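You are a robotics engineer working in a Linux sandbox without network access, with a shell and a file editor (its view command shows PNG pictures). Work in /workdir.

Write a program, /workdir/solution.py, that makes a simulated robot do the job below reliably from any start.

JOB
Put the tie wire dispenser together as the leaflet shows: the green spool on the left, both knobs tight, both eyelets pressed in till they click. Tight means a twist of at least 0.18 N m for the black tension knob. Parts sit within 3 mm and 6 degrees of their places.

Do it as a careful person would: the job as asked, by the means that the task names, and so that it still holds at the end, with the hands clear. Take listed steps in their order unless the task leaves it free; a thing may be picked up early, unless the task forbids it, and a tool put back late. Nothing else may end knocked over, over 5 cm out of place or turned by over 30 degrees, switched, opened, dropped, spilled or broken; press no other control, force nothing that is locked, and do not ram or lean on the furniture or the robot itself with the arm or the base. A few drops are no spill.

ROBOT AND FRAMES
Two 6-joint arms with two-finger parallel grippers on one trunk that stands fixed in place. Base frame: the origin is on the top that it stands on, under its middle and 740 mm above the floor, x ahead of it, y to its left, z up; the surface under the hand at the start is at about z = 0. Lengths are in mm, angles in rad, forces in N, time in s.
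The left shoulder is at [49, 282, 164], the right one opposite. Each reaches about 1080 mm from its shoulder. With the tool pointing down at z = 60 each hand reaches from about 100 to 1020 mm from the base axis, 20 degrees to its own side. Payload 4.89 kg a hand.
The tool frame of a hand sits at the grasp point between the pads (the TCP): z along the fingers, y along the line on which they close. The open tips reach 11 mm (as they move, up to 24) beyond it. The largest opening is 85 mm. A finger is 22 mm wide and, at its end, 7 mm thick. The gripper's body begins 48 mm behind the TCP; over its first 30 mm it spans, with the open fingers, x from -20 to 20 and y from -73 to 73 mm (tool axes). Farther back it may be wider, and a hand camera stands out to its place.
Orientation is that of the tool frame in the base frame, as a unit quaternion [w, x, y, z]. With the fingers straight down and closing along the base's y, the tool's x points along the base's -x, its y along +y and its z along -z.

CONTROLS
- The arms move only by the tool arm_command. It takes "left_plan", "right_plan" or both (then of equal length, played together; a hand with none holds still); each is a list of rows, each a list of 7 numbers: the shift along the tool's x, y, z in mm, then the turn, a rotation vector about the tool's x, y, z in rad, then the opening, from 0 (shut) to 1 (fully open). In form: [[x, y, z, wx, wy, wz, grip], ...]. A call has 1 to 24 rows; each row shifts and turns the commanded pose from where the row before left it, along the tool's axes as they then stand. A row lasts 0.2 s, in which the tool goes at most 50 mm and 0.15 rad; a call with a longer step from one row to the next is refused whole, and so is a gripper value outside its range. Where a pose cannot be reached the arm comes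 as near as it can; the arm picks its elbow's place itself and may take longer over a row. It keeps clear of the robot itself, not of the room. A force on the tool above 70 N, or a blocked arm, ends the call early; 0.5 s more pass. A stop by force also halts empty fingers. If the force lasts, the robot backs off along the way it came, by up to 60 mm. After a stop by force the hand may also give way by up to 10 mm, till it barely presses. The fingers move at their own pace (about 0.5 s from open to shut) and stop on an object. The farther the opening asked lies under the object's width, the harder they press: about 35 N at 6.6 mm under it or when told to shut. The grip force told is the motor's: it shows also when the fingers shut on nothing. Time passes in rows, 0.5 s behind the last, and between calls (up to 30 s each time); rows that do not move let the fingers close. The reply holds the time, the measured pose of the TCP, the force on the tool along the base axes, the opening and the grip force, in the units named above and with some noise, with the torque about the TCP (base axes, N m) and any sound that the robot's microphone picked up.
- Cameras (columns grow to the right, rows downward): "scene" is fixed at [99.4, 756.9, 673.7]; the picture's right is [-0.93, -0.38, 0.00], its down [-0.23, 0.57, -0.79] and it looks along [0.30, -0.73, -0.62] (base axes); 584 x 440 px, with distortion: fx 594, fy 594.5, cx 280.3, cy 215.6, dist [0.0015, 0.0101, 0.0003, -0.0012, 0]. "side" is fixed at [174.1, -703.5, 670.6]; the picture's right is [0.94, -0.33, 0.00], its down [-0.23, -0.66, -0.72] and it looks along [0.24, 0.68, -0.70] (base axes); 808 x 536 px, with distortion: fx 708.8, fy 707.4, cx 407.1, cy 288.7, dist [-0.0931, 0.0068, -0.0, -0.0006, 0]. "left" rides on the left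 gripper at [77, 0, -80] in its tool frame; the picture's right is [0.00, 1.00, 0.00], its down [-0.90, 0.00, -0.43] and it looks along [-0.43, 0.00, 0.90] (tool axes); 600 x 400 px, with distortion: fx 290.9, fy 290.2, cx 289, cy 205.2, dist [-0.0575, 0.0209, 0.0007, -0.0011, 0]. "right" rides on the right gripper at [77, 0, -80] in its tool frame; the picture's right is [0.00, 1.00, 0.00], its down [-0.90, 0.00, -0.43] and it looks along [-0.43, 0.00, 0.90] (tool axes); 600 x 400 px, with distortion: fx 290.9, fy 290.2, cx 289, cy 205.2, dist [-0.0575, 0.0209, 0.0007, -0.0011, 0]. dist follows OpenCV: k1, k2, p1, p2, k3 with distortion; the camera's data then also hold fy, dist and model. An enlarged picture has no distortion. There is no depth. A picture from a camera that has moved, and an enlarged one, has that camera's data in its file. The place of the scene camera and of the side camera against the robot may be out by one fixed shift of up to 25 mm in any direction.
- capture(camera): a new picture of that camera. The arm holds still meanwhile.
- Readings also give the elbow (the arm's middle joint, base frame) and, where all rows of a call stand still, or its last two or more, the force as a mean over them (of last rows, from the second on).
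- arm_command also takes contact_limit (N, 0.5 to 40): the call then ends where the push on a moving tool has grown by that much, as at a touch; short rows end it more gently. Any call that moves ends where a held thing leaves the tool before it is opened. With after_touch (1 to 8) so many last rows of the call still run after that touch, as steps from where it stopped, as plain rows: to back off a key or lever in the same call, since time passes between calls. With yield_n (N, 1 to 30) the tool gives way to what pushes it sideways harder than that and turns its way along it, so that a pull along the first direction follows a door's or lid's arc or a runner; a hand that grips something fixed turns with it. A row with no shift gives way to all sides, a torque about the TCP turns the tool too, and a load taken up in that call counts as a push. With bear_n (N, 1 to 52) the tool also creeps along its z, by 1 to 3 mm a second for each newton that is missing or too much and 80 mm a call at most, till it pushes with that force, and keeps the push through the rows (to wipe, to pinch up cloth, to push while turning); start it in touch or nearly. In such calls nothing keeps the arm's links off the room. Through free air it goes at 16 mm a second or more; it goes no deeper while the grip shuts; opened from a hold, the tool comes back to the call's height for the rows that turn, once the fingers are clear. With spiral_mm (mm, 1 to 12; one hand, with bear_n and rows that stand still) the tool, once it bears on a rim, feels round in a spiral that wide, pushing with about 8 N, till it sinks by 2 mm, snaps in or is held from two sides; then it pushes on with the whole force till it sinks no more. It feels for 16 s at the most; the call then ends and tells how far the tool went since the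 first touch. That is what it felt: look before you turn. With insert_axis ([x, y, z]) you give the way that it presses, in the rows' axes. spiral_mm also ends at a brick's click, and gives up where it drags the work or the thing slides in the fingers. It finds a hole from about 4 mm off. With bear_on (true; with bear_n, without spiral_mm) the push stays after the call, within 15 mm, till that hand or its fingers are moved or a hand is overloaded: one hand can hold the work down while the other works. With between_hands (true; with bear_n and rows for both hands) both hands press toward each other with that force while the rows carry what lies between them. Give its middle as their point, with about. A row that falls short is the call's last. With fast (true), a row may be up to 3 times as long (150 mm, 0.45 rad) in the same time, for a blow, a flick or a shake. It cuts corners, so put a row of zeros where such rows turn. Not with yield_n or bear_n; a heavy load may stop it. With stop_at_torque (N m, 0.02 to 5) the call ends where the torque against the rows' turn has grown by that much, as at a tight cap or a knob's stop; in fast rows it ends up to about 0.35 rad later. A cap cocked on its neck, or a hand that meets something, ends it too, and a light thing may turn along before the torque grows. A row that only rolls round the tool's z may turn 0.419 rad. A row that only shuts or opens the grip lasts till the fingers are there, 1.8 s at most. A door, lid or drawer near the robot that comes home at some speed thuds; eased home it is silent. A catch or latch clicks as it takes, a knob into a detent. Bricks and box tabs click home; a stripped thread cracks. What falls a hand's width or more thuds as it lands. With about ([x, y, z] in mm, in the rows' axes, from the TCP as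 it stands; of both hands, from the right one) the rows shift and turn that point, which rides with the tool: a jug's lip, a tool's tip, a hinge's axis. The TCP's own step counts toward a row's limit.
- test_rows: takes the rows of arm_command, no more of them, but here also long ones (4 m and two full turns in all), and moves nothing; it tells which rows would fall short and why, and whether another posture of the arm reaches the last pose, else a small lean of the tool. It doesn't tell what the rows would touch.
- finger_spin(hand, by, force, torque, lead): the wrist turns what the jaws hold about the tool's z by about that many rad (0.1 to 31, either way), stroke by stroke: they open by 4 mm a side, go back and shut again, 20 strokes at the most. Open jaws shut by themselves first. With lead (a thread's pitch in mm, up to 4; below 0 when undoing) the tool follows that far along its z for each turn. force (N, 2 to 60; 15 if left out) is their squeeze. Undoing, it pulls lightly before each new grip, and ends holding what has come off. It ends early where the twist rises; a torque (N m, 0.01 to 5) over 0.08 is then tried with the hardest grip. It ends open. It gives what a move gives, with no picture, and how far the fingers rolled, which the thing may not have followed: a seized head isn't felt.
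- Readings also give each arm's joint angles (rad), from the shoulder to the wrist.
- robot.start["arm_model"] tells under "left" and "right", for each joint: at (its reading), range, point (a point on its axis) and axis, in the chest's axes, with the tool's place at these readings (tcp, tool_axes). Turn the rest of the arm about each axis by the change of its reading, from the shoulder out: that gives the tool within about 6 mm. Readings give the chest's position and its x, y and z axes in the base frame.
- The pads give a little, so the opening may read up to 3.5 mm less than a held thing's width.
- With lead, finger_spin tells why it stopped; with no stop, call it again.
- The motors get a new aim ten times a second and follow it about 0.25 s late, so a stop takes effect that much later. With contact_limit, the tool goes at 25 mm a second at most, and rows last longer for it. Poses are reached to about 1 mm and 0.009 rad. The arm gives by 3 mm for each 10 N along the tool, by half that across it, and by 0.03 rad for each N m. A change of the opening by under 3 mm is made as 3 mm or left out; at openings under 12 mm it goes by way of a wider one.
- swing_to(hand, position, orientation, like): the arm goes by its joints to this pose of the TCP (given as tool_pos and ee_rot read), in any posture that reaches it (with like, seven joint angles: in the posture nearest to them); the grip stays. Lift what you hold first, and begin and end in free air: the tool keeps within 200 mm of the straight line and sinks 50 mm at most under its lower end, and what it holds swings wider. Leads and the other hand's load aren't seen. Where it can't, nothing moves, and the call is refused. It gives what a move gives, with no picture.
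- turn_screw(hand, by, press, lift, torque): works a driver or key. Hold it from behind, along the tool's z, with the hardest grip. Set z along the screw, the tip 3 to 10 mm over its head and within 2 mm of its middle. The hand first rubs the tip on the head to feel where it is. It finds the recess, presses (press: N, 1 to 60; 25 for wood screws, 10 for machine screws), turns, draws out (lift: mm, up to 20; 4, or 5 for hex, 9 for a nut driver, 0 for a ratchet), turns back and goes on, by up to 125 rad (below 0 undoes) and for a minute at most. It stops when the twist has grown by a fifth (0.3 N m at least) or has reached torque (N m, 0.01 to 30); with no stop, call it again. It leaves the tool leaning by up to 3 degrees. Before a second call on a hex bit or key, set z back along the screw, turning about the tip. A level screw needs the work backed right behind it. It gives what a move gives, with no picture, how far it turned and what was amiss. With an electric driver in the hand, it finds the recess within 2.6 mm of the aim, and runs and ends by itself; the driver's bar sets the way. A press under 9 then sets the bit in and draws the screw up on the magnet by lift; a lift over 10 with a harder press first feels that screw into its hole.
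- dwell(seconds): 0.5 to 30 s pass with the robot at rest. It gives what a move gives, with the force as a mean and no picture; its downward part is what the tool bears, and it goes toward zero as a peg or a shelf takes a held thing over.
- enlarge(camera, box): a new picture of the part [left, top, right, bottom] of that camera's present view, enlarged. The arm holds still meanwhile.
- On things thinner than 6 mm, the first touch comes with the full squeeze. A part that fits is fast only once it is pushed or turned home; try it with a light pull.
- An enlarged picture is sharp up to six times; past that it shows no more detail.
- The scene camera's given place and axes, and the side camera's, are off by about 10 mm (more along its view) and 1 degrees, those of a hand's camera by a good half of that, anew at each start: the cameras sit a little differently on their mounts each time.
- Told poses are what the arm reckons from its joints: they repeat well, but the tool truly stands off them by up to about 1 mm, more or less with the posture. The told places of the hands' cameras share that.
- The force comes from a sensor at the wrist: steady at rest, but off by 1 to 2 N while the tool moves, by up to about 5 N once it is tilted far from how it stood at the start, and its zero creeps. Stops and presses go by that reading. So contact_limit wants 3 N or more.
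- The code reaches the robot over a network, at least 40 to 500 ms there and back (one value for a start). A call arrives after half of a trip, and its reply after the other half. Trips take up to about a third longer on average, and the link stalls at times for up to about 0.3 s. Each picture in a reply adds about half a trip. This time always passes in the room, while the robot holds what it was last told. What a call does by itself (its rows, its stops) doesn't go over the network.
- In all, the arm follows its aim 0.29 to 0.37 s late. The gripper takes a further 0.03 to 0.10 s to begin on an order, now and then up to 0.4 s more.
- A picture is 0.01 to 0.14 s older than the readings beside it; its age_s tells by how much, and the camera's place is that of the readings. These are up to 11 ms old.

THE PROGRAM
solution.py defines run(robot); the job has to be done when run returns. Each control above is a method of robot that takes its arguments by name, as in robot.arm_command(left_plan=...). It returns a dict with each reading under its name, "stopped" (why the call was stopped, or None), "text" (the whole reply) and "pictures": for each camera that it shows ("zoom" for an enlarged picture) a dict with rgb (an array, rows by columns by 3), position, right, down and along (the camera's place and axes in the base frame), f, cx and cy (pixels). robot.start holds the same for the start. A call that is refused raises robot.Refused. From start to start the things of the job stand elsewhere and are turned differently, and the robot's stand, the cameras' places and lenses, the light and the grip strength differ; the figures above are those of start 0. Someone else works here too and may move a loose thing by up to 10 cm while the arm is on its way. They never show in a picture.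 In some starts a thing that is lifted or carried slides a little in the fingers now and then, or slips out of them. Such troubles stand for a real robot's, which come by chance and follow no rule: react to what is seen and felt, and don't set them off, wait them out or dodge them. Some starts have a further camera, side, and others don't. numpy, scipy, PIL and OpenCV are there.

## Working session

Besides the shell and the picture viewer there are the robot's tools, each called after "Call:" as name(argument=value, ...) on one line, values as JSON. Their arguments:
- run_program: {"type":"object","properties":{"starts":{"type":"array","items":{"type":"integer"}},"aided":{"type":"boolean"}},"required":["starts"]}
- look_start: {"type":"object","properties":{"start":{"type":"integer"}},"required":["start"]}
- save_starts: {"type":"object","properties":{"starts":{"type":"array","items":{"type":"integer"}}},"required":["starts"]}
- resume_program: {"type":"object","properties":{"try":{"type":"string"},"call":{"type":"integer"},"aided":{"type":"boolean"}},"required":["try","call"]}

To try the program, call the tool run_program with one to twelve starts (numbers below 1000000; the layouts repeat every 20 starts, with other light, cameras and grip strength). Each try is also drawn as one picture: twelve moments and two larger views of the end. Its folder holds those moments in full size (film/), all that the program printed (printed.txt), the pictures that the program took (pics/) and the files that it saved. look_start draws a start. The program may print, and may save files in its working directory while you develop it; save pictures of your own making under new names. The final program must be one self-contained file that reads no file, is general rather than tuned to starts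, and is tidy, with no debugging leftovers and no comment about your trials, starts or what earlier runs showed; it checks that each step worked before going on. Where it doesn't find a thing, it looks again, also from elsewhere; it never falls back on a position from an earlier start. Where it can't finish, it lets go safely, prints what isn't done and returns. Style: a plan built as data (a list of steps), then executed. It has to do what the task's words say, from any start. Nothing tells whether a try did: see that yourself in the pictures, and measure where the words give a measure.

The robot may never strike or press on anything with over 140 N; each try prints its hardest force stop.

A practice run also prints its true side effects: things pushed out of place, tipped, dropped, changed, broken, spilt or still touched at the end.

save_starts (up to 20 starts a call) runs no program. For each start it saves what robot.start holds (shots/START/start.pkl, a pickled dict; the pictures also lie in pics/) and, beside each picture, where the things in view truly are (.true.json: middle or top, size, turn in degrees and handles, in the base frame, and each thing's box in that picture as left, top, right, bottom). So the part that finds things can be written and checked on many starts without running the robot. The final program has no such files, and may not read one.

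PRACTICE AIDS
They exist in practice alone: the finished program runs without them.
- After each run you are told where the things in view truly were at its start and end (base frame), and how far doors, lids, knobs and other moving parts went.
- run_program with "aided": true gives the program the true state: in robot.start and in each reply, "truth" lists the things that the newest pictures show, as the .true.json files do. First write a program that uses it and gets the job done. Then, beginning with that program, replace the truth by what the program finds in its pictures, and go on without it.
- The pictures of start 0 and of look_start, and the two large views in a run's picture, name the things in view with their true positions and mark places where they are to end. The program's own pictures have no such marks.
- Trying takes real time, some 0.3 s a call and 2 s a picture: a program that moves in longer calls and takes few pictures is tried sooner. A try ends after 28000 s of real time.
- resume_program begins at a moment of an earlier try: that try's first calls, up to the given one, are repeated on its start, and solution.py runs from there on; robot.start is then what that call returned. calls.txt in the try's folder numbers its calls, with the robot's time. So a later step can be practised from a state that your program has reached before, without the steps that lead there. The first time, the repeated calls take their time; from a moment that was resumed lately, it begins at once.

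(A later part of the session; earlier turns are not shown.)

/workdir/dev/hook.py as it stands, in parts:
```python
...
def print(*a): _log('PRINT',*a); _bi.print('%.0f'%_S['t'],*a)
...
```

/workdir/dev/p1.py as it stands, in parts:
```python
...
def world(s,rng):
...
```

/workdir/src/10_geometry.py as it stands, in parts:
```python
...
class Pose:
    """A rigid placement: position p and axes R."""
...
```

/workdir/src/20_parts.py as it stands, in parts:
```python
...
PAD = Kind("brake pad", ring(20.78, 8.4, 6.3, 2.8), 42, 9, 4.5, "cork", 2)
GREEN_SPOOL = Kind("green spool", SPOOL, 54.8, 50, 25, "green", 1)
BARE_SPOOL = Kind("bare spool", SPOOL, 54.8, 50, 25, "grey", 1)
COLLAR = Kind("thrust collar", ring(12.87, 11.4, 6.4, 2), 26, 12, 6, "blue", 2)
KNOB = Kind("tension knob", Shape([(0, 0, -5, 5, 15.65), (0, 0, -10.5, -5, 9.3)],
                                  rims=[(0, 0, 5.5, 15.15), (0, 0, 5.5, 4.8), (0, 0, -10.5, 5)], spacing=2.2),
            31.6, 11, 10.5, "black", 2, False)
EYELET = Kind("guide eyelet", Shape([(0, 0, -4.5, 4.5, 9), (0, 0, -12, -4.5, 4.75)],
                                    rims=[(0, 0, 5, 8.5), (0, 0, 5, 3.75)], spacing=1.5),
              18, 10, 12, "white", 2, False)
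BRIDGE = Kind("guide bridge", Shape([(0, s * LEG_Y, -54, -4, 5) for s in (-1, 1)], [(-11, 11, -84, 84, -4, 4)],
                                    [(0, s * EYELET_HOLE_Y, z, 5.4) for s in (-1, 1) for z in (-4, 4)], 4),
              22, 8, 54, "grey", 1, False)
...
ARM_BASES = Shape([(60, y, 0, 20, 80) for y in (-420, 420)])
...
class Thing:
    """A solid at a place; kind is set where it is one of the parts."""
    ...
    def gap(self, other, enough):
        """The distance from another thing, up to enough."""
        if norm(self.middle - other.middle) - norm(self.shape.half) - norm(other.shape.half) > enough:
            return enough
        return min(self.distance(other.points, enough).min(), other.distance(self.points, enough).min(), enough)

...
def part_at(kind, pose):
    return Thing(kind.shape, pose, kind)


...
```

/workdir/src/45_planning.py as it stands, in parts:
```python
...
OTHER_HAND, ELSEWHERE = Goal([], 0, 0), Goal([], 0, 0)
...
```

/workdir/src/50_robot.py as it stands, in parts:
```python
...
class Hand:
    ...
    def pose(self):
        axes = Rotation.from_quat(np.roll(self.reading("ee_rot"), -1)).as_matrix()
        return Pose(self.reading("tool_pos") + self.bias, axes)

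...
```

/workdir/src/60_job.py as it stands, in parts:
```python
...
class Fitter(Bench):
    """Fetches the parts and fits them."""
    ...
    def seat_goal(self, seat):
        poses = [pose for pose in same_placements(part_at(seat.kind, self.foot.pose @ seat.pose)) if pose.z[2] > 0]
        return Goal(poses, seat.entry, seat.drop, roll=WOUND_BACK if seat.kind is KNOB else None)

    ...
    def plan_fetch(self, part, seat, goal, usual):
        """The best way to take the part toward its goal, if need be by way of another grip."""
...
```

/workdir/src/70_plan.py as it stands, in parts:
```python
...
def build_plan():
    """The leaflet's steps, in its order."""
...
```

Call:
run_program(starts=[314,354,374,394,409,412,413,415,416,417,418,419], aided=true)

```text
start 314: the program ran to its end; ended at 830 s after 583 calls; force stops 0; side effects: none; picture: runs/025_start314/film.png
truly, at the start (base frame, mm): wire guide bridge middle [323.0, -403.0, 19.0], turned -62.0 degrees; cork brake pad middle [254.0, 114.0, 19.0], turned -67.0 degrees; green wire spool middle [532.0, 408.0, 34.0], turned 90.0 degrees; blue thrust collar middle [200.0, 336.0, 6.0], turned 61.0 degrees; cork brake pad middle [328.0, 427.0, 19.0], turned -173.0 degrees; bare wire spool middle [496.0, 188.0, 39.0], turned 106.0 degrees; blue thrust collar middle [307.0, 172.0, 20.0], turned -128.0 degrees; black tension knob middle [203.0, -166.0, 11.0], turned 132.0 degrees; white guide eyelet middle [334.0, -246.0, 23.0], turned 163.0 degrees; black tension knob middle [254.0, -302.0, 22.0], turned -113.0 degrees; white guide eyelet middle [326.0, -292.0, 23.0], turned -88.0 degrees; tie wire leaflet middle [645.0, 30.0, 133.0], turned -90.0 degrees; red dispenser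 foot middle [375.0, 30.0, 62.0], turned -90.0 degrees; tie wire work board middle [365.0, 30.0, 14.0], turned -90.0 degrees
truly, at the end (base frame, mm): wire guide bridge middle [333.0, 30.0, 59.0], turned -90.0 degrees; cork brake pad middle [402.0, 78.0, 34.0], turned -71.0 degrees; green wire spool middle [402.0, 78.0, 64.0], turned 47.0 degrees; blue thrust collar middle [402.0, -18.0, 95.0], turned 30.0 degrees; cork brake pad middle [401.0, -18.0, 34.0], turned 60.0 degrees; bare wire spool middle [402.0, -18.0, 64.0], turned 74.0 degrees; blue thrust collar middle [402.0, 78.0, 95.0], turned -128.0 degrees; black tension knob middle [402.0, 78.0, 109.0], turned -99.0 degrees; white guide eyelet middle [333.0, 78.0, 90.0], turned 178.0 degrees; black tension knob middle [402.0, -18.0, 109.0], turned 61.0 degrees; white guide eyelet middle [333.0, -18.0, 90.0], turned -43.0 degrees
206 bare spool on the right: the bare spool is no longer in the left hand
284 left thrust collar: the fingers missed the thrust collar
296 left thrust collar: the thrust collar isn't where it was seen
830 The dispenser is put together.

start 354: the program ran to its end; ended at 750 s after 503 calls; force stops 0; side effects: none; picture: runs/025_start354/film.png
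truly, at the start (base frame, mm): wire guide bridge middle [323.0, -403.0, 19.0], turned -62.0 degrees; cork brake pad middle [254.0, 114.0, 19.0], turned -67.0 degrees; green wire spool middle [532.0, 408.0, 34.0], turned 90.0 degrees; blue thrust collar middle [200.0, 336.0, 6.0], turned 61.0 degrees; cork brake pad middle [328.0, 427.0, 19.0], turned -173.0 degrees; bare wire spool middle [496.0, 188.0, 39.0], turned 106.0 degrees; blue thrust collar middle [307.0, 172.0, 20.0], turned -128.0 degrees; black tension knob middle [203.0, -166.0, 11.0], turned 132.0 degrees; white guide eyelet middle [334.0, -246.0, 23.0], turned 163.0 degrees; black tension knob middle [254.0, -302.0, 22.0], turned -113.0 degrees; white guide eyelet middle [326.0, -292.0, 23.0], turned -88.0 degrees; tie wire leaflet middle [645.0, 30.0, 133.0], turned -90.0 degrees; red dispenser foot middle [375.0, 30.0, 62.0], turned -90.0 degrees; tie wire work board middle [365.0, 30.0, 14.0], turned -90.0 degrees
truly, at the end (base frame, mm): wire guide bridge middle [333.0, 30.0, 59.0], turned -90.0 degrees; cork brake pad middle [402.0, 78.0, 34.0], turned -71.0 degrees; green wire spool middle [402.0, 78.0, 64.0], turned 46.0 degrees; blue thrust collar middle [402.0, 78.0, 95.0], turned 31.0 degrees; cork brake pad middle [402.0, -19.0, 34.0], turned 59.0 degrees; bare wire spool middle [402.0, -18.0, 64.0], turned 76.0 degrees; blue thrust collar middle [401.0, -18.0, 95.0], turned -152.0 degrees; black tension knob middle [402.0, -18.0, 109.0], turned -105.0 degrees; white guide eyelet middle [333.0, 78.0, 90.0], turned -172.0 degrees; black tension knob middle [402.0, 78.0, 109.0], turned 21.0 degrees; white guide eyelet middle [333.0, -18.0, 90.0], turned -44.0 degrees
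750 The dispenser is put together.

start 374: the program ran to its end; ended at 797 s after 503 calls; force stops 0; side effects: none; picture: runs/025_start374/film.png
truly, at the start (base frame, mm): wire guide bridge middle [323.0, -403.0, 19.0], turned -62.0 degrees; cork brake pad middle [254.0, 114.0, 19.0], turned -67.0 degrees; green wire spool middle [532.0, 408.0, 34.0], turned 90.0 degrees; blue thrust collar middle [200.0, 336.0, 6.0], turned 61.0 degrees; cork brake pad middle [328.0, 427.0, 19.0], turned -173.0 degrees; bare wire spool middle [496.0, 188.0, 39.0], turned 106.0 degrees; blue thrust collar middle [307.0, 172.0, 20.0], turned -128.0 degrees; black tension knob middle [203.0, -166.0, 11.0], turned 132.0 degrees; white guide eyelet middle [334.0, -246.0, 23.0], turned 163.0 degrees; black tension knob middle [254.0, -302.0, 22.0], turned -113.0 degrees; white guide eyelet middle [326.0, -292.0, 23.0], turned -88.0 degrees; tie wire leaflet middle [645.0, 30.0, 133.0], turned -90.0 degrees; red dispenser foot middle [375.0, 30.0, 62.0], turned -90.0 degrees; tie wire work board middle [365.0, 30.0, 14.0], turned -90.0 degrees; orange work t-shirt middle [354.0, 608.0, 40.0], its own corners (two of the hem, then the upper outer ends) [[357.0, 726.0, 7.0], [365.0, 590.0, 1.0], [247.0, 707.0, 5.0], [420.0, 687.0, 1.0]], the middle of its top edge [334.0, 479.0, 10.0], 13% lying open
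truly, at the end (base frame, mm): wire guide bridge middle [333.0, 30.0, 59.0], turned -90.0 degrees; cork brake pad middle [402.0, 78.0, 34.0], turned -74.0 degrees; green wire spool middle [402.0, 78.0, 64.0], turned 45.0 degrees; blue thrust collar middle [402.0, 78.0, 95.0], turned 30.0 degrees; cork brake pad middle [402.0, -18.0, 34.0], turned 59.0 degrees; bare wire spool middle [402.0, -18.0, 64.0], turned 76.0 degrees; blue thrust collar middle [402.0, -18.0, 95.0], turned -153.0 degrees; black tension knob middle [402.0, 78.0, 109.0], turned -90.0 degrees; white guide eyelet middle [333.0, -18.0, 90.0], turned -168.0 degrees; black tension knob middle [402.0, -18.0, 109.0], turned 4.0 degrees; white guide eyelet middle [333.0, 78.0, 90.0], turned -59.0 degrees
797 The dispenser is put together.

start 394: the program ran to its end; ended at 764 s after 521 calls; force stops 0; side effects: none; picture: runs/025_start394/film.png
truly, at the start (base frame, mm): wire guide bridge middle [323.0, -403.0, 19.0], turned -62.0 degrees; cork brake pad middle [254.0, 114.0, 19.0], turned -67.0 degrees; green wire spool middle [532.0, 408.0, 34.0], turned 90.0 degrees; blue thrust collar middle [200.0, 336.0, 6.0], turned 61.0 degrees; cork brake pad middle [328.0, 427.0, 19.0], turned -173.0 degrees; bare wire spool middle [496.0, 188.0, 39.0], turned 106.0 degrees; blue thrust collar middle [307.0, 172.0, 20.0], turned -128.0 degrees; black tension knob middle [203.0, -166.0, 11.0], turned 132.0 degrees; white guide eyelet middle [334.0, -246.0, 23.0], turned 163.0 degrees; black tension knob middle [254.0, -302.0, 22.0], turned -113.0 degrees; white guide eyelet middle [326.0, -292.0, 23.0], turned -88.0 degrees; tie wire leaflet middle [645.0, 30.0, 133.0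], turned -90.0 degrees; red dispenser foot middle [375.0, 30.0, 62.0], turned -90.0 degrees; tie wire work board middle [365.0, 30.0, 14.0], turned -90.0 degrees
truly, at the end (base frame, mm): wire guide bridge middle [333.0, 30.0, 59.0], turned -90.0 degrees; cork brake pad middle [402.0, 78.0, 34.0], turned -69.0 degrees; green wire spool middle [402.0, 78.0, 64.0], turned 47.0 degrees; blue thrust collar middle [402.0, 77.0, 95.0], turned 31.0 degrees; cork brake pad middle [402.0, -19.0, 34.0], turned 64.0 degrees; bare wire spool middle [403.0, -18.0, 64.0], turned 76.0 degrees; blue thrust collar middle [402.0, -18.0, 95.0], turned -156.0 degrees; black tension knob middle [402.0, -18.0, 109.0], turned -107.0 degrees; white guide eyelet middle [333.0, -18.0, 90.0], turned -170.0 degrees; black tension knob middle [402.0, 78.0, 109.0], turned 80.0 degrees; white guide eyelet middle [333.0, 78.0, 90.0], turned -73.0 degrees
764 The dispenser is put together.

start 409: the program ran to its end; ended at 1009 s after 500 calls; force stops 0; side effects: none; picture: runs/025_start409/film.png
truly, at the start (base frame, mm): wire guide bridge middle [465.0, -310.0, 30.0], turned -135.0 degrees; cork brake pad middle [199.0, 351.0, 12.0], turned 114.0 degrees; green wire spool middle [566.0, 396.0, 28.0], turned 93.0 degrees; blue thrust collar middle [287.0, 414.0, 20.0], turned -139.0 degrees; cork brake pad middle [186.0, 212.0, 5.0], turned 22.0 degrees; bare wire spool middle [431.0, 190.0, 39.0], turned 88.0 degrees; blue thrust collar middle [309.0, 294.0, 20.0], turned 113.0 degrees; black tension knob middle [191.0, -201.0, 8.0], turned 159.0 degrees; white guide eyelet middle [337.0, -185.0, 23.0], turned -178.0 degrees; black tension knob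 middle [248.0, -235.0, 22.0], turned 165.0 degrees; white guide eyelet middle [329.0, -361.0, 23.0], turned -92.0 degrees; tie wire leaflet middle [634.0, 12.0, 133.0], turned -91.0 degrees; red dispenser foot middle [375.0, 30.0, 62.0], turned -90.0 degrees; tie wire work board middle [365.0, 30.0, 14.0], turned -90.0 degrees; orange work t-shirt middle [354.0, 608.0, 40.0], its own corners (two of the hem, then the upper outer ends) [[357.0, 726.0, 7.0], [365.0, 590.0, 1.0], [247.0, 707.0, 5.0], [420.0, 687.0, 1.0]], the middle of its top edge [334.0, 479.0, 10.0], 13% lying open
truly, at the end (base frame, mm): wire guide bridge middle [333.0, 30.0, 59.0], turned 90.0 degrees; cork brake pad middle [403.0, 78.0, 34.0], turned 154.0 degrees; green wire spool middle [402.0, 77.0, 64.0], turned -132.0 degrees; blue thrust collar middle [402.0, -19.0, 95.0], turned 145.0 degrees; cork brake pad middle [402.0, -18.0, 34.0], turned -6.0 degrees; bare wire spool middle [402.0, -19.0, 64.0], turned 57.0 degrees; blue thrust collar middle [403.0, 78.0, 95.0], turned 80.0 degrees; black tension knob middle [402.0, -18.0, 109.0], turned -33.0 degrees; white guide eyelet middle [333.0, 78.0, 90.0], turned -149.0 degrees; black tension knob middle [402.0, 78.0, 109.0], turned -28.0 degrees; white guide eyelet middle [333.0, -18.0, 90.0], turned -31.0 degrees
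1009 The dispenser is put together.

start 412: the program ran to its end; ended at 770 s after 522 calls; force stops 0; side effects: none; picture: runs/025_start412/film.png
truly, at the start (base frame, mm): wire guide bridge middle [478.0, -240.0, 27.0], turned -150.0 degrees; cork brake pad middle [278.0, 462.0, 19.0], turned -96.0 degrees; green wire spool middle [424.0, 433.0, 39.0], turned -15.0 degrees; blue thrust collar middle [187.0, 293.0, 6.0], turned 107.0 degrees; cork brake pad middle [337.0, 220.0, 19.0], turned -16.0 degrees; bare wire spool middle [438.0, 312.0, 39.0], turned -166.0 degrees; blue thrust collar middle [232.0, 394.0, 20.0], turned 161.0 degrees; black tension knob middle [242.0, -140.0, 22.0], turned -19.0 degrees; white guide eyelet middle [398.0, -148.0, 23.0], turned 73.0 degrees; black tension knob middle [184.0, -196.0, 8.0], turned 176.0 degrees; white guide eyelet middle [306.0, -164.0, 23.0], turned 137.0 degrees; tie wire leaflet middle [643.0, 144.0, 133.0], turned -88.0 degrees; red dispenser foot middle [375.0, 80.0, 62.0], turned -90.0 degrees; tie wire work board middle [365.0, 80.0, 14.0], turned -90.0 degrees; orange work t-shirt middle [354.0, 658.0, 40.0], its own corners (two of the hem, then the upper outer ends) [[357.0, 776.0, 7.0], [365.0, 640.0, 1.0], [247.0, 757.0, 5.0], [420.0, 737.0, 1.0]], the middle of its top edge [334.0, 529.0, 10.0], 13% lying open
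truly, at the end (base frame, mm): wire guide bridge middle [333.0, 80.0, 59.0], turned 90.0 degrees; cork brake pad middle [402.0, 32.0, 34.0], turned -161.0 degrees; green wire spool middle [403.0, 128.0, 64.0], turned -75.0 degrees; blue thrust collar middle [402.0, 128.0, 95.0], turned 92.0 degrees; cork brake pad middle [402.0, 128.0, 34.0], turned 15.0 degrees; bare wire spool middle [402.0, 31.0, 64.0], turned 164.0 degrees; blue thrust collar middle [402.0, 32.0, 95.0], turned 116.0 degrees; black tension knob middle [402.0, 32.0, 109.0], turned 114.0 degrees; white guide eyelet middle [333.0, 32.0, 90.0], turned 84.0 degrees; black tension knob middle [402.0, 128.0, 109.0], turned -20.0 degrees; white guide eyelet middle [333.0, 128.0, 90.0], turned 152.0 degrees
87 left brake pad: the fingers missed the brake pad
97 left brake pad: the brake pad isn't where it was seen
614 guide bridge: the guide bridge isn't where it was seen
770 The dispenser is put together.

start 413: the program ran to its end; ended at 776 s after 495 calls; force stops 0; side effects: none; picture: runs/025_start413/film.png
truly, at the start (base frame, mm): wire guide bridge middle [392.0, -427.0, 43.0], turned 168.0 degrees; cork brake pad middle [149.0, 91.0, 12.0], turned -56.0 degrees; green wire spool middle [456.0, 371.0, 39.0], turned -15.0 degrees; blue thrust collar middle [128.0, 168.0, 6.0], turned 125.0 degrees; cork brake pad middle [243.0, 348.0, 19.0], turned 1.0 degrees; bare wire spool middle [346.0, 175.0, 39.0], turned 116.0 degrees; blue thrust collar middle [218.0, 9.0, 20.0], turned 69.0 degrees; black tension knob middle [142.0, -227.0, 8.0], turned -154.0 degrees; white guide eyelet middle [215.0, -137.0, 23.0], turned 112.0 degrees; black tension knob middle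 [198.0, -309.0, 22.0], turned 14.0 degrees; white guide eyelet middle [252.0, -319.0, 23.0], turned 81.0 degrees; tie wire leaflet middle [593.0, -60.0, 133.0], turned -92.0 degrees; red dispenser foot middle [325.0, -20.0, 62.0], turned -90.0 degrees; tie wire work board middle [315.0, -20.0, 14.0], turned -90.0 degrees
truly, at the end (base frame, mm): wire guide bridge middle [283.0, -20.0, 59.0], turned -90.0 degrees; cork brake pad middle [352.0, 28.0, 34.0], turned -81.0 degrees; green wire spool middle [352.0, 28.0, 64.0], turned -59.0 degrees; blue thrust collar middle [352.0, 27.0, 95.0], turned 140.0 degrees; cork brake pad middle [352.0, -68.0, 34.0], turned -14.0 degrees; bare wire spool middle [352.0, -68.0, 64.0], turned 85.0 degrees; blue thrust collar middle [352.0, -69.0, 95.0], turned 54.0 degrees; black tension knob middle [352.0, -68.0, 109.0], turned -3.0 degrees; white guide eyelet middle [283.0, 28.0, 90.0], turned 126.0 degrees; black tension knob middle [352.0, 28.0, 109.0], turned 179.0 degrees; white guide eyelet middle [283.0, -68.0, 90.0], turned 124.0 degrees
776 The dispenser is put together.

start 415: the program ran to its end; ended at 752 s after 435 calls; force stops 0; side effects: none; picture: runs/025_start415/film.png
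truly, at the start (base frame, mm): wire guide bridge middle [488.0, -323.0, 30.0], turned -131.0 degrees; cork brake pad middle [191.0, 185.0, 5.0], turned -144.0 degrees; green wire spool middle [403.0, 341.0, 39.0], turned -76.0 degrees; blue thrust collar middle [190.0, 379.0, 6.0], turned -160.0 degrees; cork brake pad middle [176.0, 255.0, 5.0], turned 25.0 degrees; bare wire spool middle [461.0, 177.0, 39.0], turned 150.0 degrees; blue thrust collar middle [331.0, 186.0, 20.0], turned -112.0 degrees; black tension knob middle [171.0, -162.0, 8.0], turned -170.0 degrees; white guide eyelet middle [319.0, -173.0, 23.0], turned -172.0 degrees; black tension knob middle [254.0, -215.0, 22.0], turned 43.0 degrees; white guide eyelet middle [398.0, -225.0, 23.0], turned 156.0 degrees; tie wire leaflet middle [639.0, 30.0, 133.0], turned -88.0 degrees; red dispenser foot middle [375.0, 30.0, 62.0], turned -90.0 degrees; tie wire work board middle [365.0, 30.0, 14.0], turned -90.0 degrees
truly, at the end (base frame, mm): wire guide bridge middle [333.0, 30.0, 59.0], turned 90.0 degrees; cork brake pad middle [402.0, 78.0, 34.0], turned -172.0 degrees; green wire spool middle [402.0, 78.0, 64.0], turned -126.0 degrees; blue thrust collar middle [402.0, 78.0, 95.0], turned 6.0 degrees; cork brake pad middle [402.0, -18.0, 34.0], turned -2.0 degrees; bare wire spool middle [401.0, -18.0, 64.0], turned 120.0 degrees; blue thrust collar middle [401.0, -18.0, 95.0], turned -143.0 degrees; black tension knob middle [402.0, 78.0, 109.0], turned -34.0 degrees; white guide eyelet middle [333.0, -18.0, 90.0], turned -141.0 degrees; black tension knob middle [402.0, -18.0, 109.0], turned 177.0 degrees; white guide eyelet middle [333.0, 78.0, 90.0], turned -173.0 degrees
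752 The dispenser is put together.

start 416: the program ran to its end; ended at 938 s after 569 calls; force stops 0; side effects: none; picture: runs/025_start416/film.png
truly, at the start (base frame, mm): wire guide bridge middle [309.0, -386.0, 43.0], turned -180.0 degrees; cork brake pad middle [185.0, 296.0, 5.0], turned -36.0 degrees; green wire spool middle [436.0, 387.0, 39.0], turned -108.0 degrees; blue thrust collar middle [363.0, 389.0, 20.0], turned -131.0 degrees; cork brake pad middle [219.0, 76.0, 19.0], turned -76.0 degrees; bare wire spool middle [431.0, 251.0, 39.0], turned 47.0 degrees; blue thrust collar middle [357.0, 171.0, 20.0], turned -17.0 degrees; black tension knob middle [176.0, -217.0, 8.0], turned -34.0 degrees; white guide eyelet middle [303.0, -244.0, 23.0], turned 55.0 degrees; black tension knob middle [234.0, -296.0, 22.0], turned -117.0 degrees; white guide eyelet middle [404.0, -305.0, 23.0], turned 176.0 degrees; tie wire leaflet middle [643.0, 29.0, 133.0], turned -88.0 degrees; red dispenser foot middle [375.0, 30.0, 62.0], turned -90.0 degrees; tie wire work board middle [365.0, 30.0, 14.0], turned -90.0 degrees
truly, at the end (base frame, mm): wire guide bridge middle [333.0, 30.0, 59.0], turned -90.0 degrees; cork brake pad middle [402.0, -18.0, 34.0], turned -64.0 degrees; green wire spool middle [403.0, 78.0, 64.0], turned -153.0 degrees; blue thrust collar middle [402.0, -18.0, 95.0], turned 170.0 degrees; cork brake pad middle [403.0, 78.0, 34.0], turned -62.0 degrees; bare wire spool middle [402.0, -18.0, 64.0], turned -5.0 degrees; blue thrust collar middle [403.0, 77.0, 95.0], turned -32.0 degrees; black tension knob middle [402.0, 78.0, 109.0], turned 118.0 degrees; white guide eyelet middle [333.0, 78.0, 90.0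], turned 84.0 degrees; black tension knob middle [402.0, -18.0, 109.0], turned 31.0 degrees; white guide eyelet middle [333.0, -18.0, 90.0], turned -137.0 degrees
229 bare spool on the right: the bare spool has been moved
242 bare spool on the right: the bare spool isn't where it was seen
286 bare spool on the right: the bare spool is no longer in the left hand
937 The dispenser is put together.

start 417: the program ran to its end; ended at 984 s after 569 calls; force stops 0; side effects: none; picture: runs/025_start417/film.png
truly, at the start (base frame, mm): wire guide bridge middle [444.0, -394.0, 22.0], turned -17.0 degrees; cork brake pad middle [181.0, 246.0, 19.0], turned -4.0 degrees; green wire spool middle [420.0, 342.0, 39.0], turned -23.0 degrees; blue thrust collar middle [176.0, 305.0, 20.0], turned -32.0 degrees; cork brake pad middle [171.0, -8.0, 19.0], turned -150.0 degrees; bare wire spool middle [390.0, 143.0, 39.0], turned -75.0 degrees; blue thrust collar middle [232.0, 387.0, 20.0], turned -156.0 degrees; black tension knob middle [141.0, -222.0, 8.0], turned -31.0 degrees; white guide eyelet middle [282.0, -185.0, 23.0], turned 109.0 degrees; black tension knob middle [132.0, -286.0, 8.0], turned 72.0 degrees; white guide eyelet middle [290.0, -341.0, 23.0], turned 18.0 degrees; tie wire leaflet middle [582.0, -27.0, 133.0], turned -90.0 degrees
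truly, at the end (base frame, mm): wire guide bridge middle [283.0, -19.0, 59.0], turned -90.0 degrees; cork brake pad middle [352.0, -68.0, 34.0], turned 1.0 degrees; green wire spool middle [352.0, 29.0, 64.0], turned -69.0 degrees; blue thrust collar middle [352.0, -68.0, 95.0], turned -33.0 degrees; cork brake pad middle [352.0, 28.0, 34.0], turned -164.0 degrees; bare wire spool middle [353.0, -68.0, 64.0], turned -100.0 degrees; blue thrust collar middle [352.0, 29.0, 95.0], turned -111.0 degrees; black tension knob middle [352.0, -68.0, 109.0], turned 134.0 degrees; white guide eyelet middle [283.0, -67.0, 90.0], turned 152.0 degrees; black tension knob middle [352.0, 28.0, 109.0], turned 178.0 degrees; white guide eyelet middle [283.0, 29.0, 90.0], turned 78.0 degrees
906 right eyelet set in: the guide eyelet is no longer in the right hand
984 The dispenser is put together.

start 418: the program ran to its end; ended at 764 s after 498 calls; force stops 0; side effects: none; picture: runs/025_start418/film.png
truly, at the start (base frame, mm): wire guide bridge middle [466.0, -183.0, 43.0], turned -136.0 degrees; cork brake pad middle [174.0, 230.0, 5.0], turned -150.0 degrees; green wire spool middle [377.0, 233.0, 39.0], turned -54.0 degrees; blue thrust collar middle [218.0, 412.0, 20.0], turned 121.0 degrees; cork brake pad middle [224.0, 155.0, 19.0], turned -63.0 degrees; bare wire spool middle [492.0, 164.0, 39.0], turned 12.0 degrees; blue thrust collar middle [320.0, 334.0, 20.0], turned -19.0 degrees; black tension knob middle [193.0, -259.0, 8.0], turned 169.0 degrees; white guide eyelet middle [350.0, -215.0, 23.0], turned 28.0 degrees; black tension knob middle [190.0, -321.0, 8.0], turned -20.0 degrees; white guide eyelet middle [307.0, -285.0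, 23.0], turned -55.0 degrees; tie wire leaflet middle [645.0, 30.0, 133.0], turned -90.0 degrees; red dispenser foot middle [375.0, 30.0, 62.0], turned -90.0 degrees; tie wire work board middle [365.0, 30.0, 14.0], turned -90.0 degrees
truly, at the end (base frame, mm): wire guide bridge middle [333.0, 31.0, 59.0], turned -90.0 degrees; cork brake pad middle [401.0, -18.0, 34.0], turned -150.0 degrees; green wire spool middle [402.0, 78.0, 64.0], turned -69.0 degrees; blue thrust collar middle [402.0, 79.0, 95.0], turned 112.0 degrees; cork brake pad middle [402.0, 78.0, 34.0], turned -64.0 degrees; bare wire spool middle [402.0, -18.0, 64.0], turned -19.0 degrees; blue thrust collar middle [402.0, -18.0, 95.0], turned -81.0 degrees; black tension knob middle [402.0, -18.0, 109.0], turned -32.0 degrees; white guide eyelet middle [333.0, 79.0, 90.0], turned 55.0 degrees; black tension knob middle [402.0, 78.0, 109.0], turned -82.0 degrees; white guide eyelet middle [333.0, -17.0, 90.0], turned -10.0 degrees
764 The dispenser is put together.

start 419: the program ran to its end; ended at 791 s after 476 calls; force stops 0; side effects: none; picture: runs/025_start419/film.png
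truly, at the start (base frame, mm): wire guide bridge middle [465.0, -260.0, 43.0], turned -90.0 degrees; cork brake pad middle [302.0, 370.0, 19.0], turned -5.0 degrees; green wire spool middle [468.0, 408.0, 39.0], turned 29.0 degrees; blue thrust collar middle [218.0, 291.0, 20.0], turned -17.0 degrees; cork brake pad middle [172.0, -15.0, 5.0], turned -159.0 degrees; bare wire spool middle [488.0, 183.0, 39.0], turned -79.0 degrees; blue thrust collar middle [185.0, 220.0, 6.0], turned -88.0 degrees; black tension knob middle [240.0, -220.0, 22.0], turned 167.0 degrees; white guide eyelet middle [408.0, -245.0, 23.0], turned 16.0 degrees; black tension knob middle [229.0, -287.0, 22.0], turned -33.0 degrees; white guide eyelet middle [399.0, -347.0, 23.0], turned -128.0 degrees; tie wire leaflet middle [643.0, 10.0, 133.0], turned -87.0 degrees; red dispenser foot middle [375.0, 30.0, 62.0], turned -90.0 degrees; tie wire work board middle [365.0, 30.0, 14.0], turned -90.0 degrees
truly, at the end (base frame, mm): wire guide bridge middle [332.0, 30.0, 59.0], turned -90.0 degrees; cork brake pad middle [402.0, 78.0, 34.0], turned -45.0 degrees; green wire spool middle [402.0, 78.0, 64.0], turned -16.0 degrees; blue thrust collar middle [401.0, -18.0, 95.0], turned -32.0 degrees; cork brake pad middle [401.0, -18.0, 34.0], turned 75.0 degrees; bare wire spool middle [402.0, -18.0, 64.0], turned -109.0 degrees; blue thrust collar middle [401.0, 78.0, 95.0], turned -89.0 degrees; black tension knob middle [401.0, -18.0, 109.0], turned -45.0 degrees; white guide eyelet middle [332.0, 78.0, 90.0], turned 61.0 degrees; black tension knob middle [401.0, 78.0, 109.0], turned 133.0 degrees; white guide eyelet middle [332.0, -18.0, 90.0], turned -67.0 degrees
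791 The dispenser is put together.
```

```bash
cd /workdir; awk '$1>=268 && $1<=325' runs/025_start314/log.txt | cut -c1-190 | head -60; echo ======; awk '$1>=72 && $1<=125' runs/025_start412/log.txt | cut -c1-190 | head -50
```

```text
 268.1      c221 L 11  [253.7 306.9 102.9] F [ 0.5 -0.7  0.5] Tz -0.050 w 85.1 g 0.1 j6 -0.28   
 268.1     #055 recognise <thrust collar [200.3 336.2  10.9] z[0. 0. 1.]> -> <thrust collar [199.4 335.7   7.2] z[ 0. -0.  1.]> m 0.96 err [-0.6 -0.3  1.2] tilt 0/0  0.2s
 268.1     > travel left [150.8 251.4 178.3] z[ 0.124  0.214 -0.969] 85.00
 272.5      c224 L 16  [152.9 251.5 179.3] F [ 0.7 -0.4 -0.2] Tz 0.010 w 85.1 g 0.1 j6 1.72   
 272.5     #056 recognise <thrust collar [199.4 335.7   7.2] z[0. 0. 1.]> -> <thrust collar [198.9 336.1   6.2] z[ 0. -0.  1.]> m 0.92 0.92 err [-1.1  0.1  0.2] tilt 0/0  0.6s
 272.5    < inspect <thrust collar [199.  336.2   5.9] z[ 0. -0.  1.]>
 272.5    > pick_up <thrust collar [199.  336.2   5.9] z[ 0. -0.  1.]> <seat thrust collar +48> <goal [401.4  78.3  95.1]> left
 272.5     > plan_fetch <thrust collar [199.  336.2   5.9] z[ 0. -0.  1.]> <seat thrust collar +48> <goal [401.4  78.3  95.1]> left
 272.5     < plan_fetch <pick left <top tau 45 held [-8.5  0.  21.3] z[ 0.707  0.    -0.707]> open 44 <goal [401.4  78.3  95.1]> cost 2.9>
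 272.5     > grasp left <thrust collar [199.  336.2   5.9] z[ 0. -0.  1.]> <top tau 45 held [-8.5  0.  21.3] z[ 0.707  0.    -0.707]> 44 <thrust collar [199.  336.2   5.9] z[ 0. -0.  1.]>
 272.5      > travel left [250.4 336.2  69.4] z[-0.707  0.    -0.707] 44 [[208.  336.2  27. ] z[-0.707  0.    -0.707]]
 277.8       c227 L 14  [251.8 336.6  70.1] F [-0.4 -0.4  0.7] Tz -0.030 w 43.6 g 0.0 j6 -0.10   
 277.8      #057 refit <thrust collar [199.  336.2   5.9] z[ 0. -0.  1.]> -> <thrust collar [198.7 335.9   5.9] z[ 0. -0.  1.]> m 0.98 err [-1.3 -0.1 -0.1] tilt 0/0  0.0s
 279.0      c229 L 2  [227.6 336.3  46.1] F [ 0.9 -0.5  0.3] Tz -0.050 w 43.6 g 0.1 j6 -0.10   
 280.9      c230 L 6 {'contact_limit': 6.0} [208.6 335.8  27.1] F [-0.1 -0.4  0.8] Tz -0.030 w 43.6 g 0.1 j6 -0.11   
 282.0      c231 L 1  [208.7 335.8  27.1] F [ 0.2 -0.2  0.9] Tz -0.010 w 15.6 g 0.1 j6 -0.11   
 283.1      c232 L 1  [208.7 335.8  27. ] F [-0.3 -0.4  1.1] Tz -0.030 w 43.6 g 0.1 j6 -0.11   
 284.5      c233 L 4  [251.1 335.9  70.2] F [-0.1 -0.3 -0.3] Tz -0.050 w 43.6 g 0.0 j6 -0.10   
 284.5      ! Mishap the fingers missed the thrust collar
 284.5     ! Mishap the fingers missed the thrust collar
 284.5    ! Mishap the fingers missed the thrust collar
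 284.5   ! Mishap the fingers missed the thrust collar
 284.5  PRINT left thrust collar: the fingers missed the thrust collar
 284.5  > recover
 285.6   c234 L 1  [251.1 335.9  70.1] F [-0.5 -0.2  0.1] Tz -0.040 w 53.7 g 0.0 j6 -0.10   
 287.5   c235 L 6  [251.6 335.8 199.8] F [-0.1 -0.3 -0.2] Tz -0.040 w 53.7 g 0.0 j6 -0.10   
 288.4   c236 R 1  [ 369.4 -559.9  399.7] F [ 0.3  0.  -0.8] Tz -0.020 w 85.1 g 0.1 j6 -0.83   
 289.3   c237 R 1  [ 369.5 -559.9  399.7] F [ 0.2 -0.4 -0.7] Tz -0.010 w 85.1 g 0.0 j6 -0.83   
 289.3  > place <seat thrust collar +48>
 289.3   > fetch <seat thrust collar +48>
 289.3    > inspect left <thrust collar [199.  336.2   5.9] z[ 0. -0.  1.]>
 289.3     > travel left [258.9 336.2  97.5] z[-0.644  0.    -0.765] 85.00
 290.8      c239 L 4  [260.1 336.6  97.8] F [-0.1 -0.4  0.5] Tz -0.030 w 85.1 g 0.1 j6 -0.11   
 290.8     #058 recognise <thrust collar [199.  336.2   5.9] z[0. 0. 1.]> -> None  0.2s
 290.8     > travel left [218.8 301.9 107.9] z[-0.124  0.214 -0.969] 85.00
 295.8      c242 L 19  [220.5 302.2 108.1] F [0.3 0.4 0.1] Tz -0.010 w 85.1 g 0.1 j6 2.29   
 295.8     #059 recognise <thrust collar [199.  336.2   5.9] z[0. 0. 1.]> -> None  0.5s
 295.8     ! Mishap the thrust collar isn't where it was seen
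 295.8    ! Mishap the thrust collar isn't where it was seen
 295.8   ! Mishap the thrust collar isn't where it was seen
 295.8  PRINT left thrust collar: the thrust collar isn't where it was seen
 295.8  > recover
 297.3   c244 L 1  [220.4 302.2 108.1] F [ 0.6  0.6 -0.1] Tz 0.010 w 85.1 g 0.1 j6 2.29   
 299.0   c245 L 5  [220.2 302.2 200.4] F [ 0.6 -0.2 -0.4] Tz 0.000 w 85.1 g 0.0 j6 2.29   
 299.9   c246 R 1  [ 369.4 -559.9  399.7] F [ 0.3 -0.1 -0.6] Tz -0.010 w 85.1 g 0.0 j6 -0.83   
 300.8   c247 R 1  [ 369.5 -559.9  399.7] F [ 0.2 -0.1 -0.9] Tz -0.020 w 85.1 g 0.0 j6 -0.83   
 300.8  > place <seat thrust collar +48>
 300.8   > fetch <seat thrust collar +48>
 300.8    > inspect left <thrust collar [306.2 173.7  22.6] z[-0.  0.  1.]>
 300.8     > travel left [306.2 160.6 131.2] z[ 0.  0. -1.] 85.00
 302.7      c249 L 6  [307.3 161.  131.3] F [-0.1  0.2 -0.2] Tz 0.000 w 85.1 g 0.0 j6 2.00   
 302.7     #060 recognise <thrust collar [306.2 173.7  22.6] z[0. 0. 1.]> -> <thrust collar [305.6 171.8  20.1] z[-0. -0.  1.]> m 0.95 err [-1.4 -0.2  0.1] tilt 0/0  0.3s
 302.7     > travel left [292.5 171.8 128.7] z[ 0.  0. -1.] 85.00
 306.8      c252 L 14  [294.  171.9 128.9] F [ 0.3 -0.3 -0.3] Tz -0.020 w 85.1 g 0.1 j6 0.41   
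 306.8     #061 recognise <thrust collar [305.6 171.8  20.1] z[0. 0. 1.]> -> <thrust collar [305.7 172.1  19.8] z[-0. -0.  1.]> m 0.95 0.96 err [-1.3  0.1 -0.2] tilt 0/0  0.8s
 306.8    < inspect <thrust collar [305.6 172.1  19.9] z[-0. -0.  1.]>
 306.8    > pick_up <thrust collar [305.6 172.1  19.9] z[-0. -0.  1.]> <seat thrust collar +48> <goal [401.4  78.3  95.1]> left
 306.8     > plan_fetch <thrust collar [305.6 172.1  19.9] z[-0. -0.  1.]> <seat thrust collar +48> <goal [401.4  78.3  95.1]> left
 306.8     < plan_fetch <pick left <top tau 0 held [ 0.   0.  19.3] z[ 0.  0. -1.]> open 44 <goal [401.4  78.3  95.1]> cost 0.0>
 306.8     > grasp left <thrust collar [305.6 172.1  19.9] z[-0. -0.  1.]> <top tau 0 held [ 0.   0.  19.3] z[ 0.  0. -1.]> 44 <thrust collar [305.6 172.1  19.9] z[-0. -0.  1.]>
======
  73.8      c66 L 11  [276.9 418.  127. ] F [-0.5  0.2  0.1] Tz -0.020 w 85.1 g 0.0 j6 1.20   
  73.8     #018 recognise <brake pad [277.5 461.2  19.2] z[0. 0. 1.]> -> <brake pad [277.6 461.1  18.3] z[-0. -0.  1.]> m 0.96 0.92 err [-0.4 -0.9 -0.7] tilt 0/0  0.7s
  73.8    < inspect <brake pad [277.6 461.   18.4] z[-0. -0.  1.]>
  73.8    > pick_up <brake pad [277.6 461.   18.4] z[-0. -0.  1.]> <seat brake pad +48> <goal [402.3 128.   34.8]> left
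  73.8     > plan_fetch <brake pad [277.6 461.   18.4] z[-0. -0.  1.]> <seat brake pad +48> <goal [402.3 128.   34.8]> left
  73.8     < plan_fetch <pick left <top tau 15 held [-6.5  0.  20.2] z[ 0.259  0.    -0.966]> open 60 <goal [402.3 128.   34.8]> cost 1.6>
  73.8     > grasp left <brake pad [277.6 461.   18.4] z[-0. -0.  1.]> <top tau 15 held [-6.5  0.  20.2] z[ 0.259  0.    -0.966]> 60 <brake pad [277.6 461.   18.4] z[-0. -0.  1.]>
  73.8      > travel left [290.1 468.3  97.6] z[-0.224 -0.129 -0.966] 60 [[276.7 460.5  39.6] z[-0.224 -0.129 -0.966]]
  80.0       c69 L 14  [289.9 469.1  98. ] F [-1.  -0.2 -0.2] Tz 0.040 w 60.5 g 0.0 j6 -0.22   
  80.0      #019 refit <brake pad [277.6 461.   18.4] z[-0. -0.  1.]> -> <brake pad [277.5 461.5  18.4] z[-0. -0.  1.]> m 0.96 err [-0.5 -0.5 -0.6] tilt 0/0  0.0s
  81.4      c71 L 2  [281.4 463.8  62.1] F [-1.2  0.   0. ] Tz 0.050 w 60.5 g 0.0 j6 -0.23   
  83.3      c72 L 6 {'contact_limit': 6.0} [276.9 461.7  39.9] F [-1.7 -0.3  0.2] Tz 0.030 w 60.5 g 0.1 j6 -0.23   
  84.4      c73 L 1  [276.9 461.7  39.8] F [-1.7  0.1  0. ] Tz 0.040 w 32.3 g 0.2 j6 -0.23   
  85.5      c74 L 1  [276.9 461.7  39.8] F [-1.3  0.1  0.6] Tz 0.040 w 60.5 g 0.0 j6 -0.23   
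  87.1      c75 L 4  [289.6 468.7  97.6] F [-0.7  0.   0. ] Tz 0.020 w 60.5 g 0.1 j6 -0.21   
  87.1      ! Mishap the fingers missed the brake pad
  87.1     ! Mishap the fingers missed the brake pad
  87.1    ! Mishap the fingers missed the brake pad
  87.1   ! Mishap the fingers missed the brake pad
  87.1  PRINT left brake pad: the fingers missed the brake pad
  87.1  > recover
  88.2   c76 L 1  [289.7 468.8  97.8] F [-1.3  0.  -0.3] Tz 0.030 w 70.4 g 0.1 j6 -0.21   
  89.9   c77 L 5  [290.2 468.8 200.2] F [-1.1 -0.1 -0.4] Tz 0.010 w 70.4 g 0.1 j6 -0.21   
  90.8   c78 R 1  [ 370.4 -559.8  400.3] F [ 0.2  0.5 -0.4] Tz 0.020 w 85.1 g 0.1 j6 -0.83   
  91.8   c79 R 1  [ 370.4 -559.8  400.3] F [ 0.2  0.5 -0.3] Tz 0.020 w 85.1 g 0.0 j6 -0.83   
  91.8  > place <seat brake pad +48>
  91.8   > fetch <seat brake pad +48>
  91.8    > inspect left <brake pad [277.6 461.   18.4] z[-0. -0.  1.]>
  91.8     > travel left [288.6 467.4 133.9] z[-0.214 -0.124 -0.969] 85.00
  93.2      c81 L 3  [288.2 467.8 134.6] F [-0.6  1.   0.7] Tz 0.050 w 85.1 g 0.1 j6 -0.22   
  93.2     #020 recognise <brake pad [277.6 461.   18.4] z[0. 0. 1.]> -> None  0.2s
  93.2     > travel left [277.6 416.9 125.9] z[ 0.     0.247 -0.969] 85.00
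  96.7      c84 L 11  [278.3 417.9 126.3] F [0.5 0.  0.6] Tz 0.010 w 85.1 g 0.2 j6 1.21   
  96.7     #021 recognise <brake pad [277.6 461.   18.4] z[0. 0. 1.]> -> None  0.7s
  96.7     ! Mishap the brake pad isn't where it was seen
  96.7    ! Mishap the brake pad isn't where it was seen
  96.7   ! Mishap the brake pad isn't where it was seen
  96.7  PRINT left brake pad: the brake pad isn't where it was seen
  96.7  > recover
  98.5   c86 L 1  [278.3 417.9 126.3] F [ 0.4 -0.2  0.2] Tz 0.000 w 85.1 g 0.1 j6 1.21   
 100.0   c87 L 4  [277.8 417.5 200.9] F [-0.2  0.   0.2] Tz -0.010 w 85.1 g 0.1 j6 1.21   
 100.9   c88 R 1  [ 370.4 -559.8  400.3] F [ 0.3  0.5 -0.3] Tz 0.020 w 85.1 g 0.1 j6 -0.83   
 101.9   c89 R 1  [ 370.4 -559.8  400.3] F [ 0.1  0.6 -0.6] Tz 0.030 w 85.1 g 0.0 j6 -0.83   
 101.9  > place <seat brake pad +48>
 101.9   > fetch <seat brake pad +48>
 101.9    > inspect left <brake pad [337.5 220.3  20.9] z[-0.  0.  1.]>
 101.9     > travel left [337.5 255.3 131.8] z[-0.    -0.431 -0.902] 85.00
 104.3      c91 L 7  [337.4 256.4 132.3] F [-0.6  1.2 -0.5] Tz 0.050 w 85.1 g 0.1 j6 1.26   
 104.3     #022 recognise <brake pad [337.5 220.3  20.9] z[0. 0. 1.]> -> <brake pad [337.1 218.7  19.2] z[ 0. -0.  1.]> m 0.99 err [ 0.1 -1.3  0.2] tilt 0/0  0.3s
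 104.3     > travel left [298.9 196.6 126.7] z[ 0.214  0.124 -0.969] 85.00
```

```bash
cd /workdir && cat > dev/p11.py <<'EOF'
exec(open('dev/p1.py').read().split("if __name__")[0])
rng=np.random.default_rng(0)
for K in (PAD,COLLAR,KNOB,EYELET,GREEN_SPOOL,BARE_SPOOL,BRIDGE):
    L=[];A=[]
    for s in range(20):
        b=world(s,rng)
        for p in b.loose:
            if p.kind is K: L.append(p.middle-b.foot.pose.p); A.append(p.middle)
    L=np.array(L);A=np.array(A); print(K.name,len(L),'rel',L.min(0),L.max(0),'abs',A.min(0),A.max(0))
    if K in(PAD,COLLAR,KNOB): print('   ',[tuple(map(int,a[:2])) for a in A if a[0]<200])
print([tuple(map(int,world(s,rng).foot.pose.p[:2])) for s in range(20)])
EOF
python dev/p11.py; cat dev/p7.py
```

```text
brake pad 40 rel [-209.   -45.    -9.6] [-22.  406.    4.4] abs [122.  -15.    4.4] [349.  462.   18.4]
    [(192, 336), (122, 246), (191, 170), (178, 291), (189, 374), (155, 354), (199, 351), (186, 212), (197, 325), (178, 376), (149, 91), (191, 185), (176, 255), (185, 296), (181, 246), (171, -8), (174, 230), (172, -15)]
thrust collar 40 rel [-205.    29.    -8.1] [-11.  414.    5.9] abs [128.    9.    5.9] [363.  450.   19.9]
    [(194, 170), (136, 211), (185, 262), (176, 232), (183, 353), (199, 120), (170, 307), (187, 293), (128, 168), (190, 379), (176, 305), (185, 220)]
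tension knob 40 rel [-206.  -348.    -5.8] [ -81.  -162.     8.2] abs [ 132.  -367.     8.2] [ 294.  -111.    22.2]
    [(189, -202), (137, -285), (180, -361), (195, -111), (156, -221), (192, -221), (155, -305), (186, -239), (191, -201), (196, -317), (184, -196), (142, -227), (198, -309), (171, -162), (176, -217), (141, -222), (132, -286), (193, -259), (190, -321)]
guide eyelet 40 rel [-109.99 -387.      8.7 ] [  38.   -117.01   11.7 ] abs [ 215.01 -416.     22.7 ] [413.   -89.01  25.7 ]
green spool 20 rel [ -5.97 232.98  13.56] [194.   407.04  25.2 ] abs [375.99 232.98  27.56] [566.   437.04  39.2 ]
bare spool 20 rel [ 20.98 149.03  25.2 ] [126.02 231.97  25.2 ] abs [345.98 104.97  39.2 ] [496.04 311.97  39.2 ]
guide bridge 20 rel [ -84.   -446.      3.39] [ 139.  -183.    29.2] abs [ 291.   -427.     17.39] [ 514.  -183.    43.2]
[(375, 30), (375, 30), (325, -70), (325, 80), (325, -20), (375, 30), (325, 30), (375, 30), (375, 30), (372, 0), (375, 30), (375, 30), (375, 80), (325, -20), (375, 30), (377, 0), (375, 30), (325, -20), (383, 0), (375, 30)]
exec(open('dev/p1.py').read().split("if __name__")[0])
def rest(b,K,xy,R):
    P=Pose([*xy,60],R); pts=P.world(K.shape.points)
    for _ in range(60):
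        g=min(x.distance(P.world(K.shape.points)).min() for x in (b.table,b.board)); P=P.shifted(-UP*(g-.2))
        if abs(g-.2)<.05: break
    return part_at(K,P)
K={'e':EYELET,'k':KNOB}[sys.argv[1]]; tl=np.radians(float(sys.argv[2])); rng=np.random.default_rng(int(sys.argv[3]))
for it in range(int(sys.argv[4])):
    s=int(rng.integers(20)); b=world(s,rng); b.loose=[]; plan=[x.seat for x in build_plan() if x.action is Fitter.place]
    seat=[x for x in plan if x.kind is K][int(rng.integers(2))]; b.filled=plan[:plan.index(seat)]
    while True:
        xy=b.foot.pose.p[:2]+[rng.uniform(-150,110),rng.uniform(-380,380)]
        part=rest(b,K,xy,rot(UP*rng.uniform(0,6.3))@rot(Y_AXIS*tl))
        if b.foot.gap(part,5)>2: break
    b.loose=[part]; goal=b.seat_goal(seat); out='%d %s'%(s,(part.pose.p-b.foot.pose.p).round()); t0=time.time()
    for rep in range(5):
        h=b.hands[int(part.pose.p[1]<0)]
        for e in b.hands: setpose(e,e.aside); e.readings[e.name+'_grip_width']=85
        try: pk=b.plan_fetch(part,seat,goal,h)
        except Mishap as e: out+=' FAIL'; break
        h2=pk.hand; g=pk.grip; tool=g.tool(pk.part.pose); h2.readings[h2.name+'_grip_width']=pk.opening; go(b,h2,tool.shifted(-tool.z*APPROACH),'pre'); b.loose=[]
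        h2.kind,h2.grip=K,g; h2.readings[h2.name+'_grip_width']=g.width; setpose(h2,tool.shifted(UP*25))
        out+=' | %s tau %d lean %d c%.1f'%(h2.name[0] if h2 is not h else '',np.degrees(g.tilt),np.degrees(angle(tool.z,-UP)),pk.cost)
        if pk.goal is goal: out+=' DONE'; break
        G=b.as_held(h2) if pk.goal is ELSEWHERE else pk.goal
        sp=[b.space(e,alone=True) for e in b.hands]; hd=[p for p in G.poses if any(lies_open(s_,part_at(h2.kind,p)) for s_ in sp)]
        if plan_placing(b.space(h2),h2.grip,replace(G,poses=hd)): G=replace(G,poses=hd)
        pl=plan_placing(b.space(h2),h2.grip,G)
        if pl is None: out+=' NO PLACING'; break
        T=g.tool(pl.pose); go(b,h2,T.shifted(UP*(16+pl.drop)),'carry'); h2.grip=None; setpose(h2,T.shifted(UP*40)); go(b,h2,h2.aside,'park')
        t=np.degrees(angle(pl.pose.z,UP)); out+=' -> %s%d drop %d'%('E' if pk.goal is ELSEWHERE else '',t,pl.drop)
        RR=pl.pose.R
        if 60<t<125: a=np.arctan2(RR[1,2],RR[0,2]); RR=rot(UP*a)@rot(Y_AXIS*np.pi/2)
        part=rest(b,K,pl.pose.p[:2],RR); b.loose=[part]
    print(out,'%.0fs'%(time.time()-t0),flush=True)
```

```bash
cd /workdir && cat > dev/p12.py <<'EOF'
exec(open('dev/p1.py').read().split("if __name__")[0])
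K={'p':PAD,'c':COLLAR,'k':KNOB}[sys.argv[1]]; s=int(sys.argv[2]); rng=np.random.default_rng(0); b=world(s,rng)
plan=[x.seat for x in build_plan() if x.action is Fitter.place]; seat=[x for x in plan if x.kind is K][1]; b.filled=plan[:plan.index(seat)]; goal=b.seat_goal(seat)
edge=b.foot.pose.p[0]-160; sg=-1 if K is KNOB else 1
xs=[edge-K.width/2-d for d in (1,4,10,20,35,50,65)]; xs=[x for x in xs if x>115]
print(K.name,'edge',edge,'xs',np.round(xs))
for y in (100,200,240,270,300,330,360,390):
    row=''
    for x in xs:
        part=part_at(K,Pose([x,sg*y,K.stand if K is not KNOB else 10.7])); b.loose=[part]; t0=time.time()
        if Thing(ARM_BASES,Pose()).gap(part,40)<12: row+='   .  '; continue
        try:
            pk=b.plan_fetch(part,seat,goal,b.hands[sg<0]); row+=' %s%4.1f'%('d' if pk.goal is goal else 'E' if pk.goal is ELSEWHERE else 's',pk.cost)
        except Mishap: row+=' FAIL '
    print(y,row,flush=True)
EOF
(timeout 560 python dev/p12.py c 14 > /tmp/a.txt &  timeout 560 python dev/p12.py p 14 > /tmp/b.txt; wait); cat /tmp/a.txt /tmp/b.txt
```

```text
thrust collar edge 215.0 xs [201. 198. 192. 182. 167. 152. 137.]
100  d 0.9 d 0.9 d 0.1 d 0.0 d 0.0 d 0.0 d 0.0
200  d 1.0 d 1.0 d 0.9 d 1.0 d 1.0 d 1.0 d 1.0
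240  d 1.3 d 1.3 d 1.2 d 1.2 d 1.3 d 1.5 d 1.6
270  d 1.6 d 1.6 d 1.6 d 1.6 d 1.6 d 1.6 d 1.6
300  d 1.6 d 2.4 d 1.6 d 1.6 d 1.6 d 1.9 d 2.4
330  d 2.9 d 2.9 d 2.2 d 2.3 d 2.5 d 2.7 d 2.8
360  d 2.4 d 2.4 d 2.4 d 2.6 d 2.8 d 3.3   .  
390  d 2.4 d 2.5 d 2.6 d 2.8 d 3.6   .     .  
brake pad edge 215.0 xs [193. 190. 184. 174. 159. 144. 129.]
100  d 0.2 d 0.2 d 0.2 d 0.2 d 0.2 d 0.2 d 0.2
200  d 1.1 d 1.1 d 1.2 d 1.6 d 1.6 d 1.6 d 1.6
240  d 1.9 d 1.9 d 2.0 d 1.9 d 2.0 d 2.2 d 2.2
270  d 2.2 d 2.2 d 2.2 d 2.2 d 2.2 d 2.2 d 2.2
300  d 3.0 d 2.2 d 3.0 d 2.2 d 2.4 d 3.1 d 3.1
330  d 3.1 d 2.9 d 3.0 d 3.1 d 3.1 d 3.1 d 4.6
360  d 3.1 d 3.1 d 3.1 d 3.1 d 3.1   .     .  
390  d 3.1 d 3.1 d 3.1 d 3.1   .     .     .  
```

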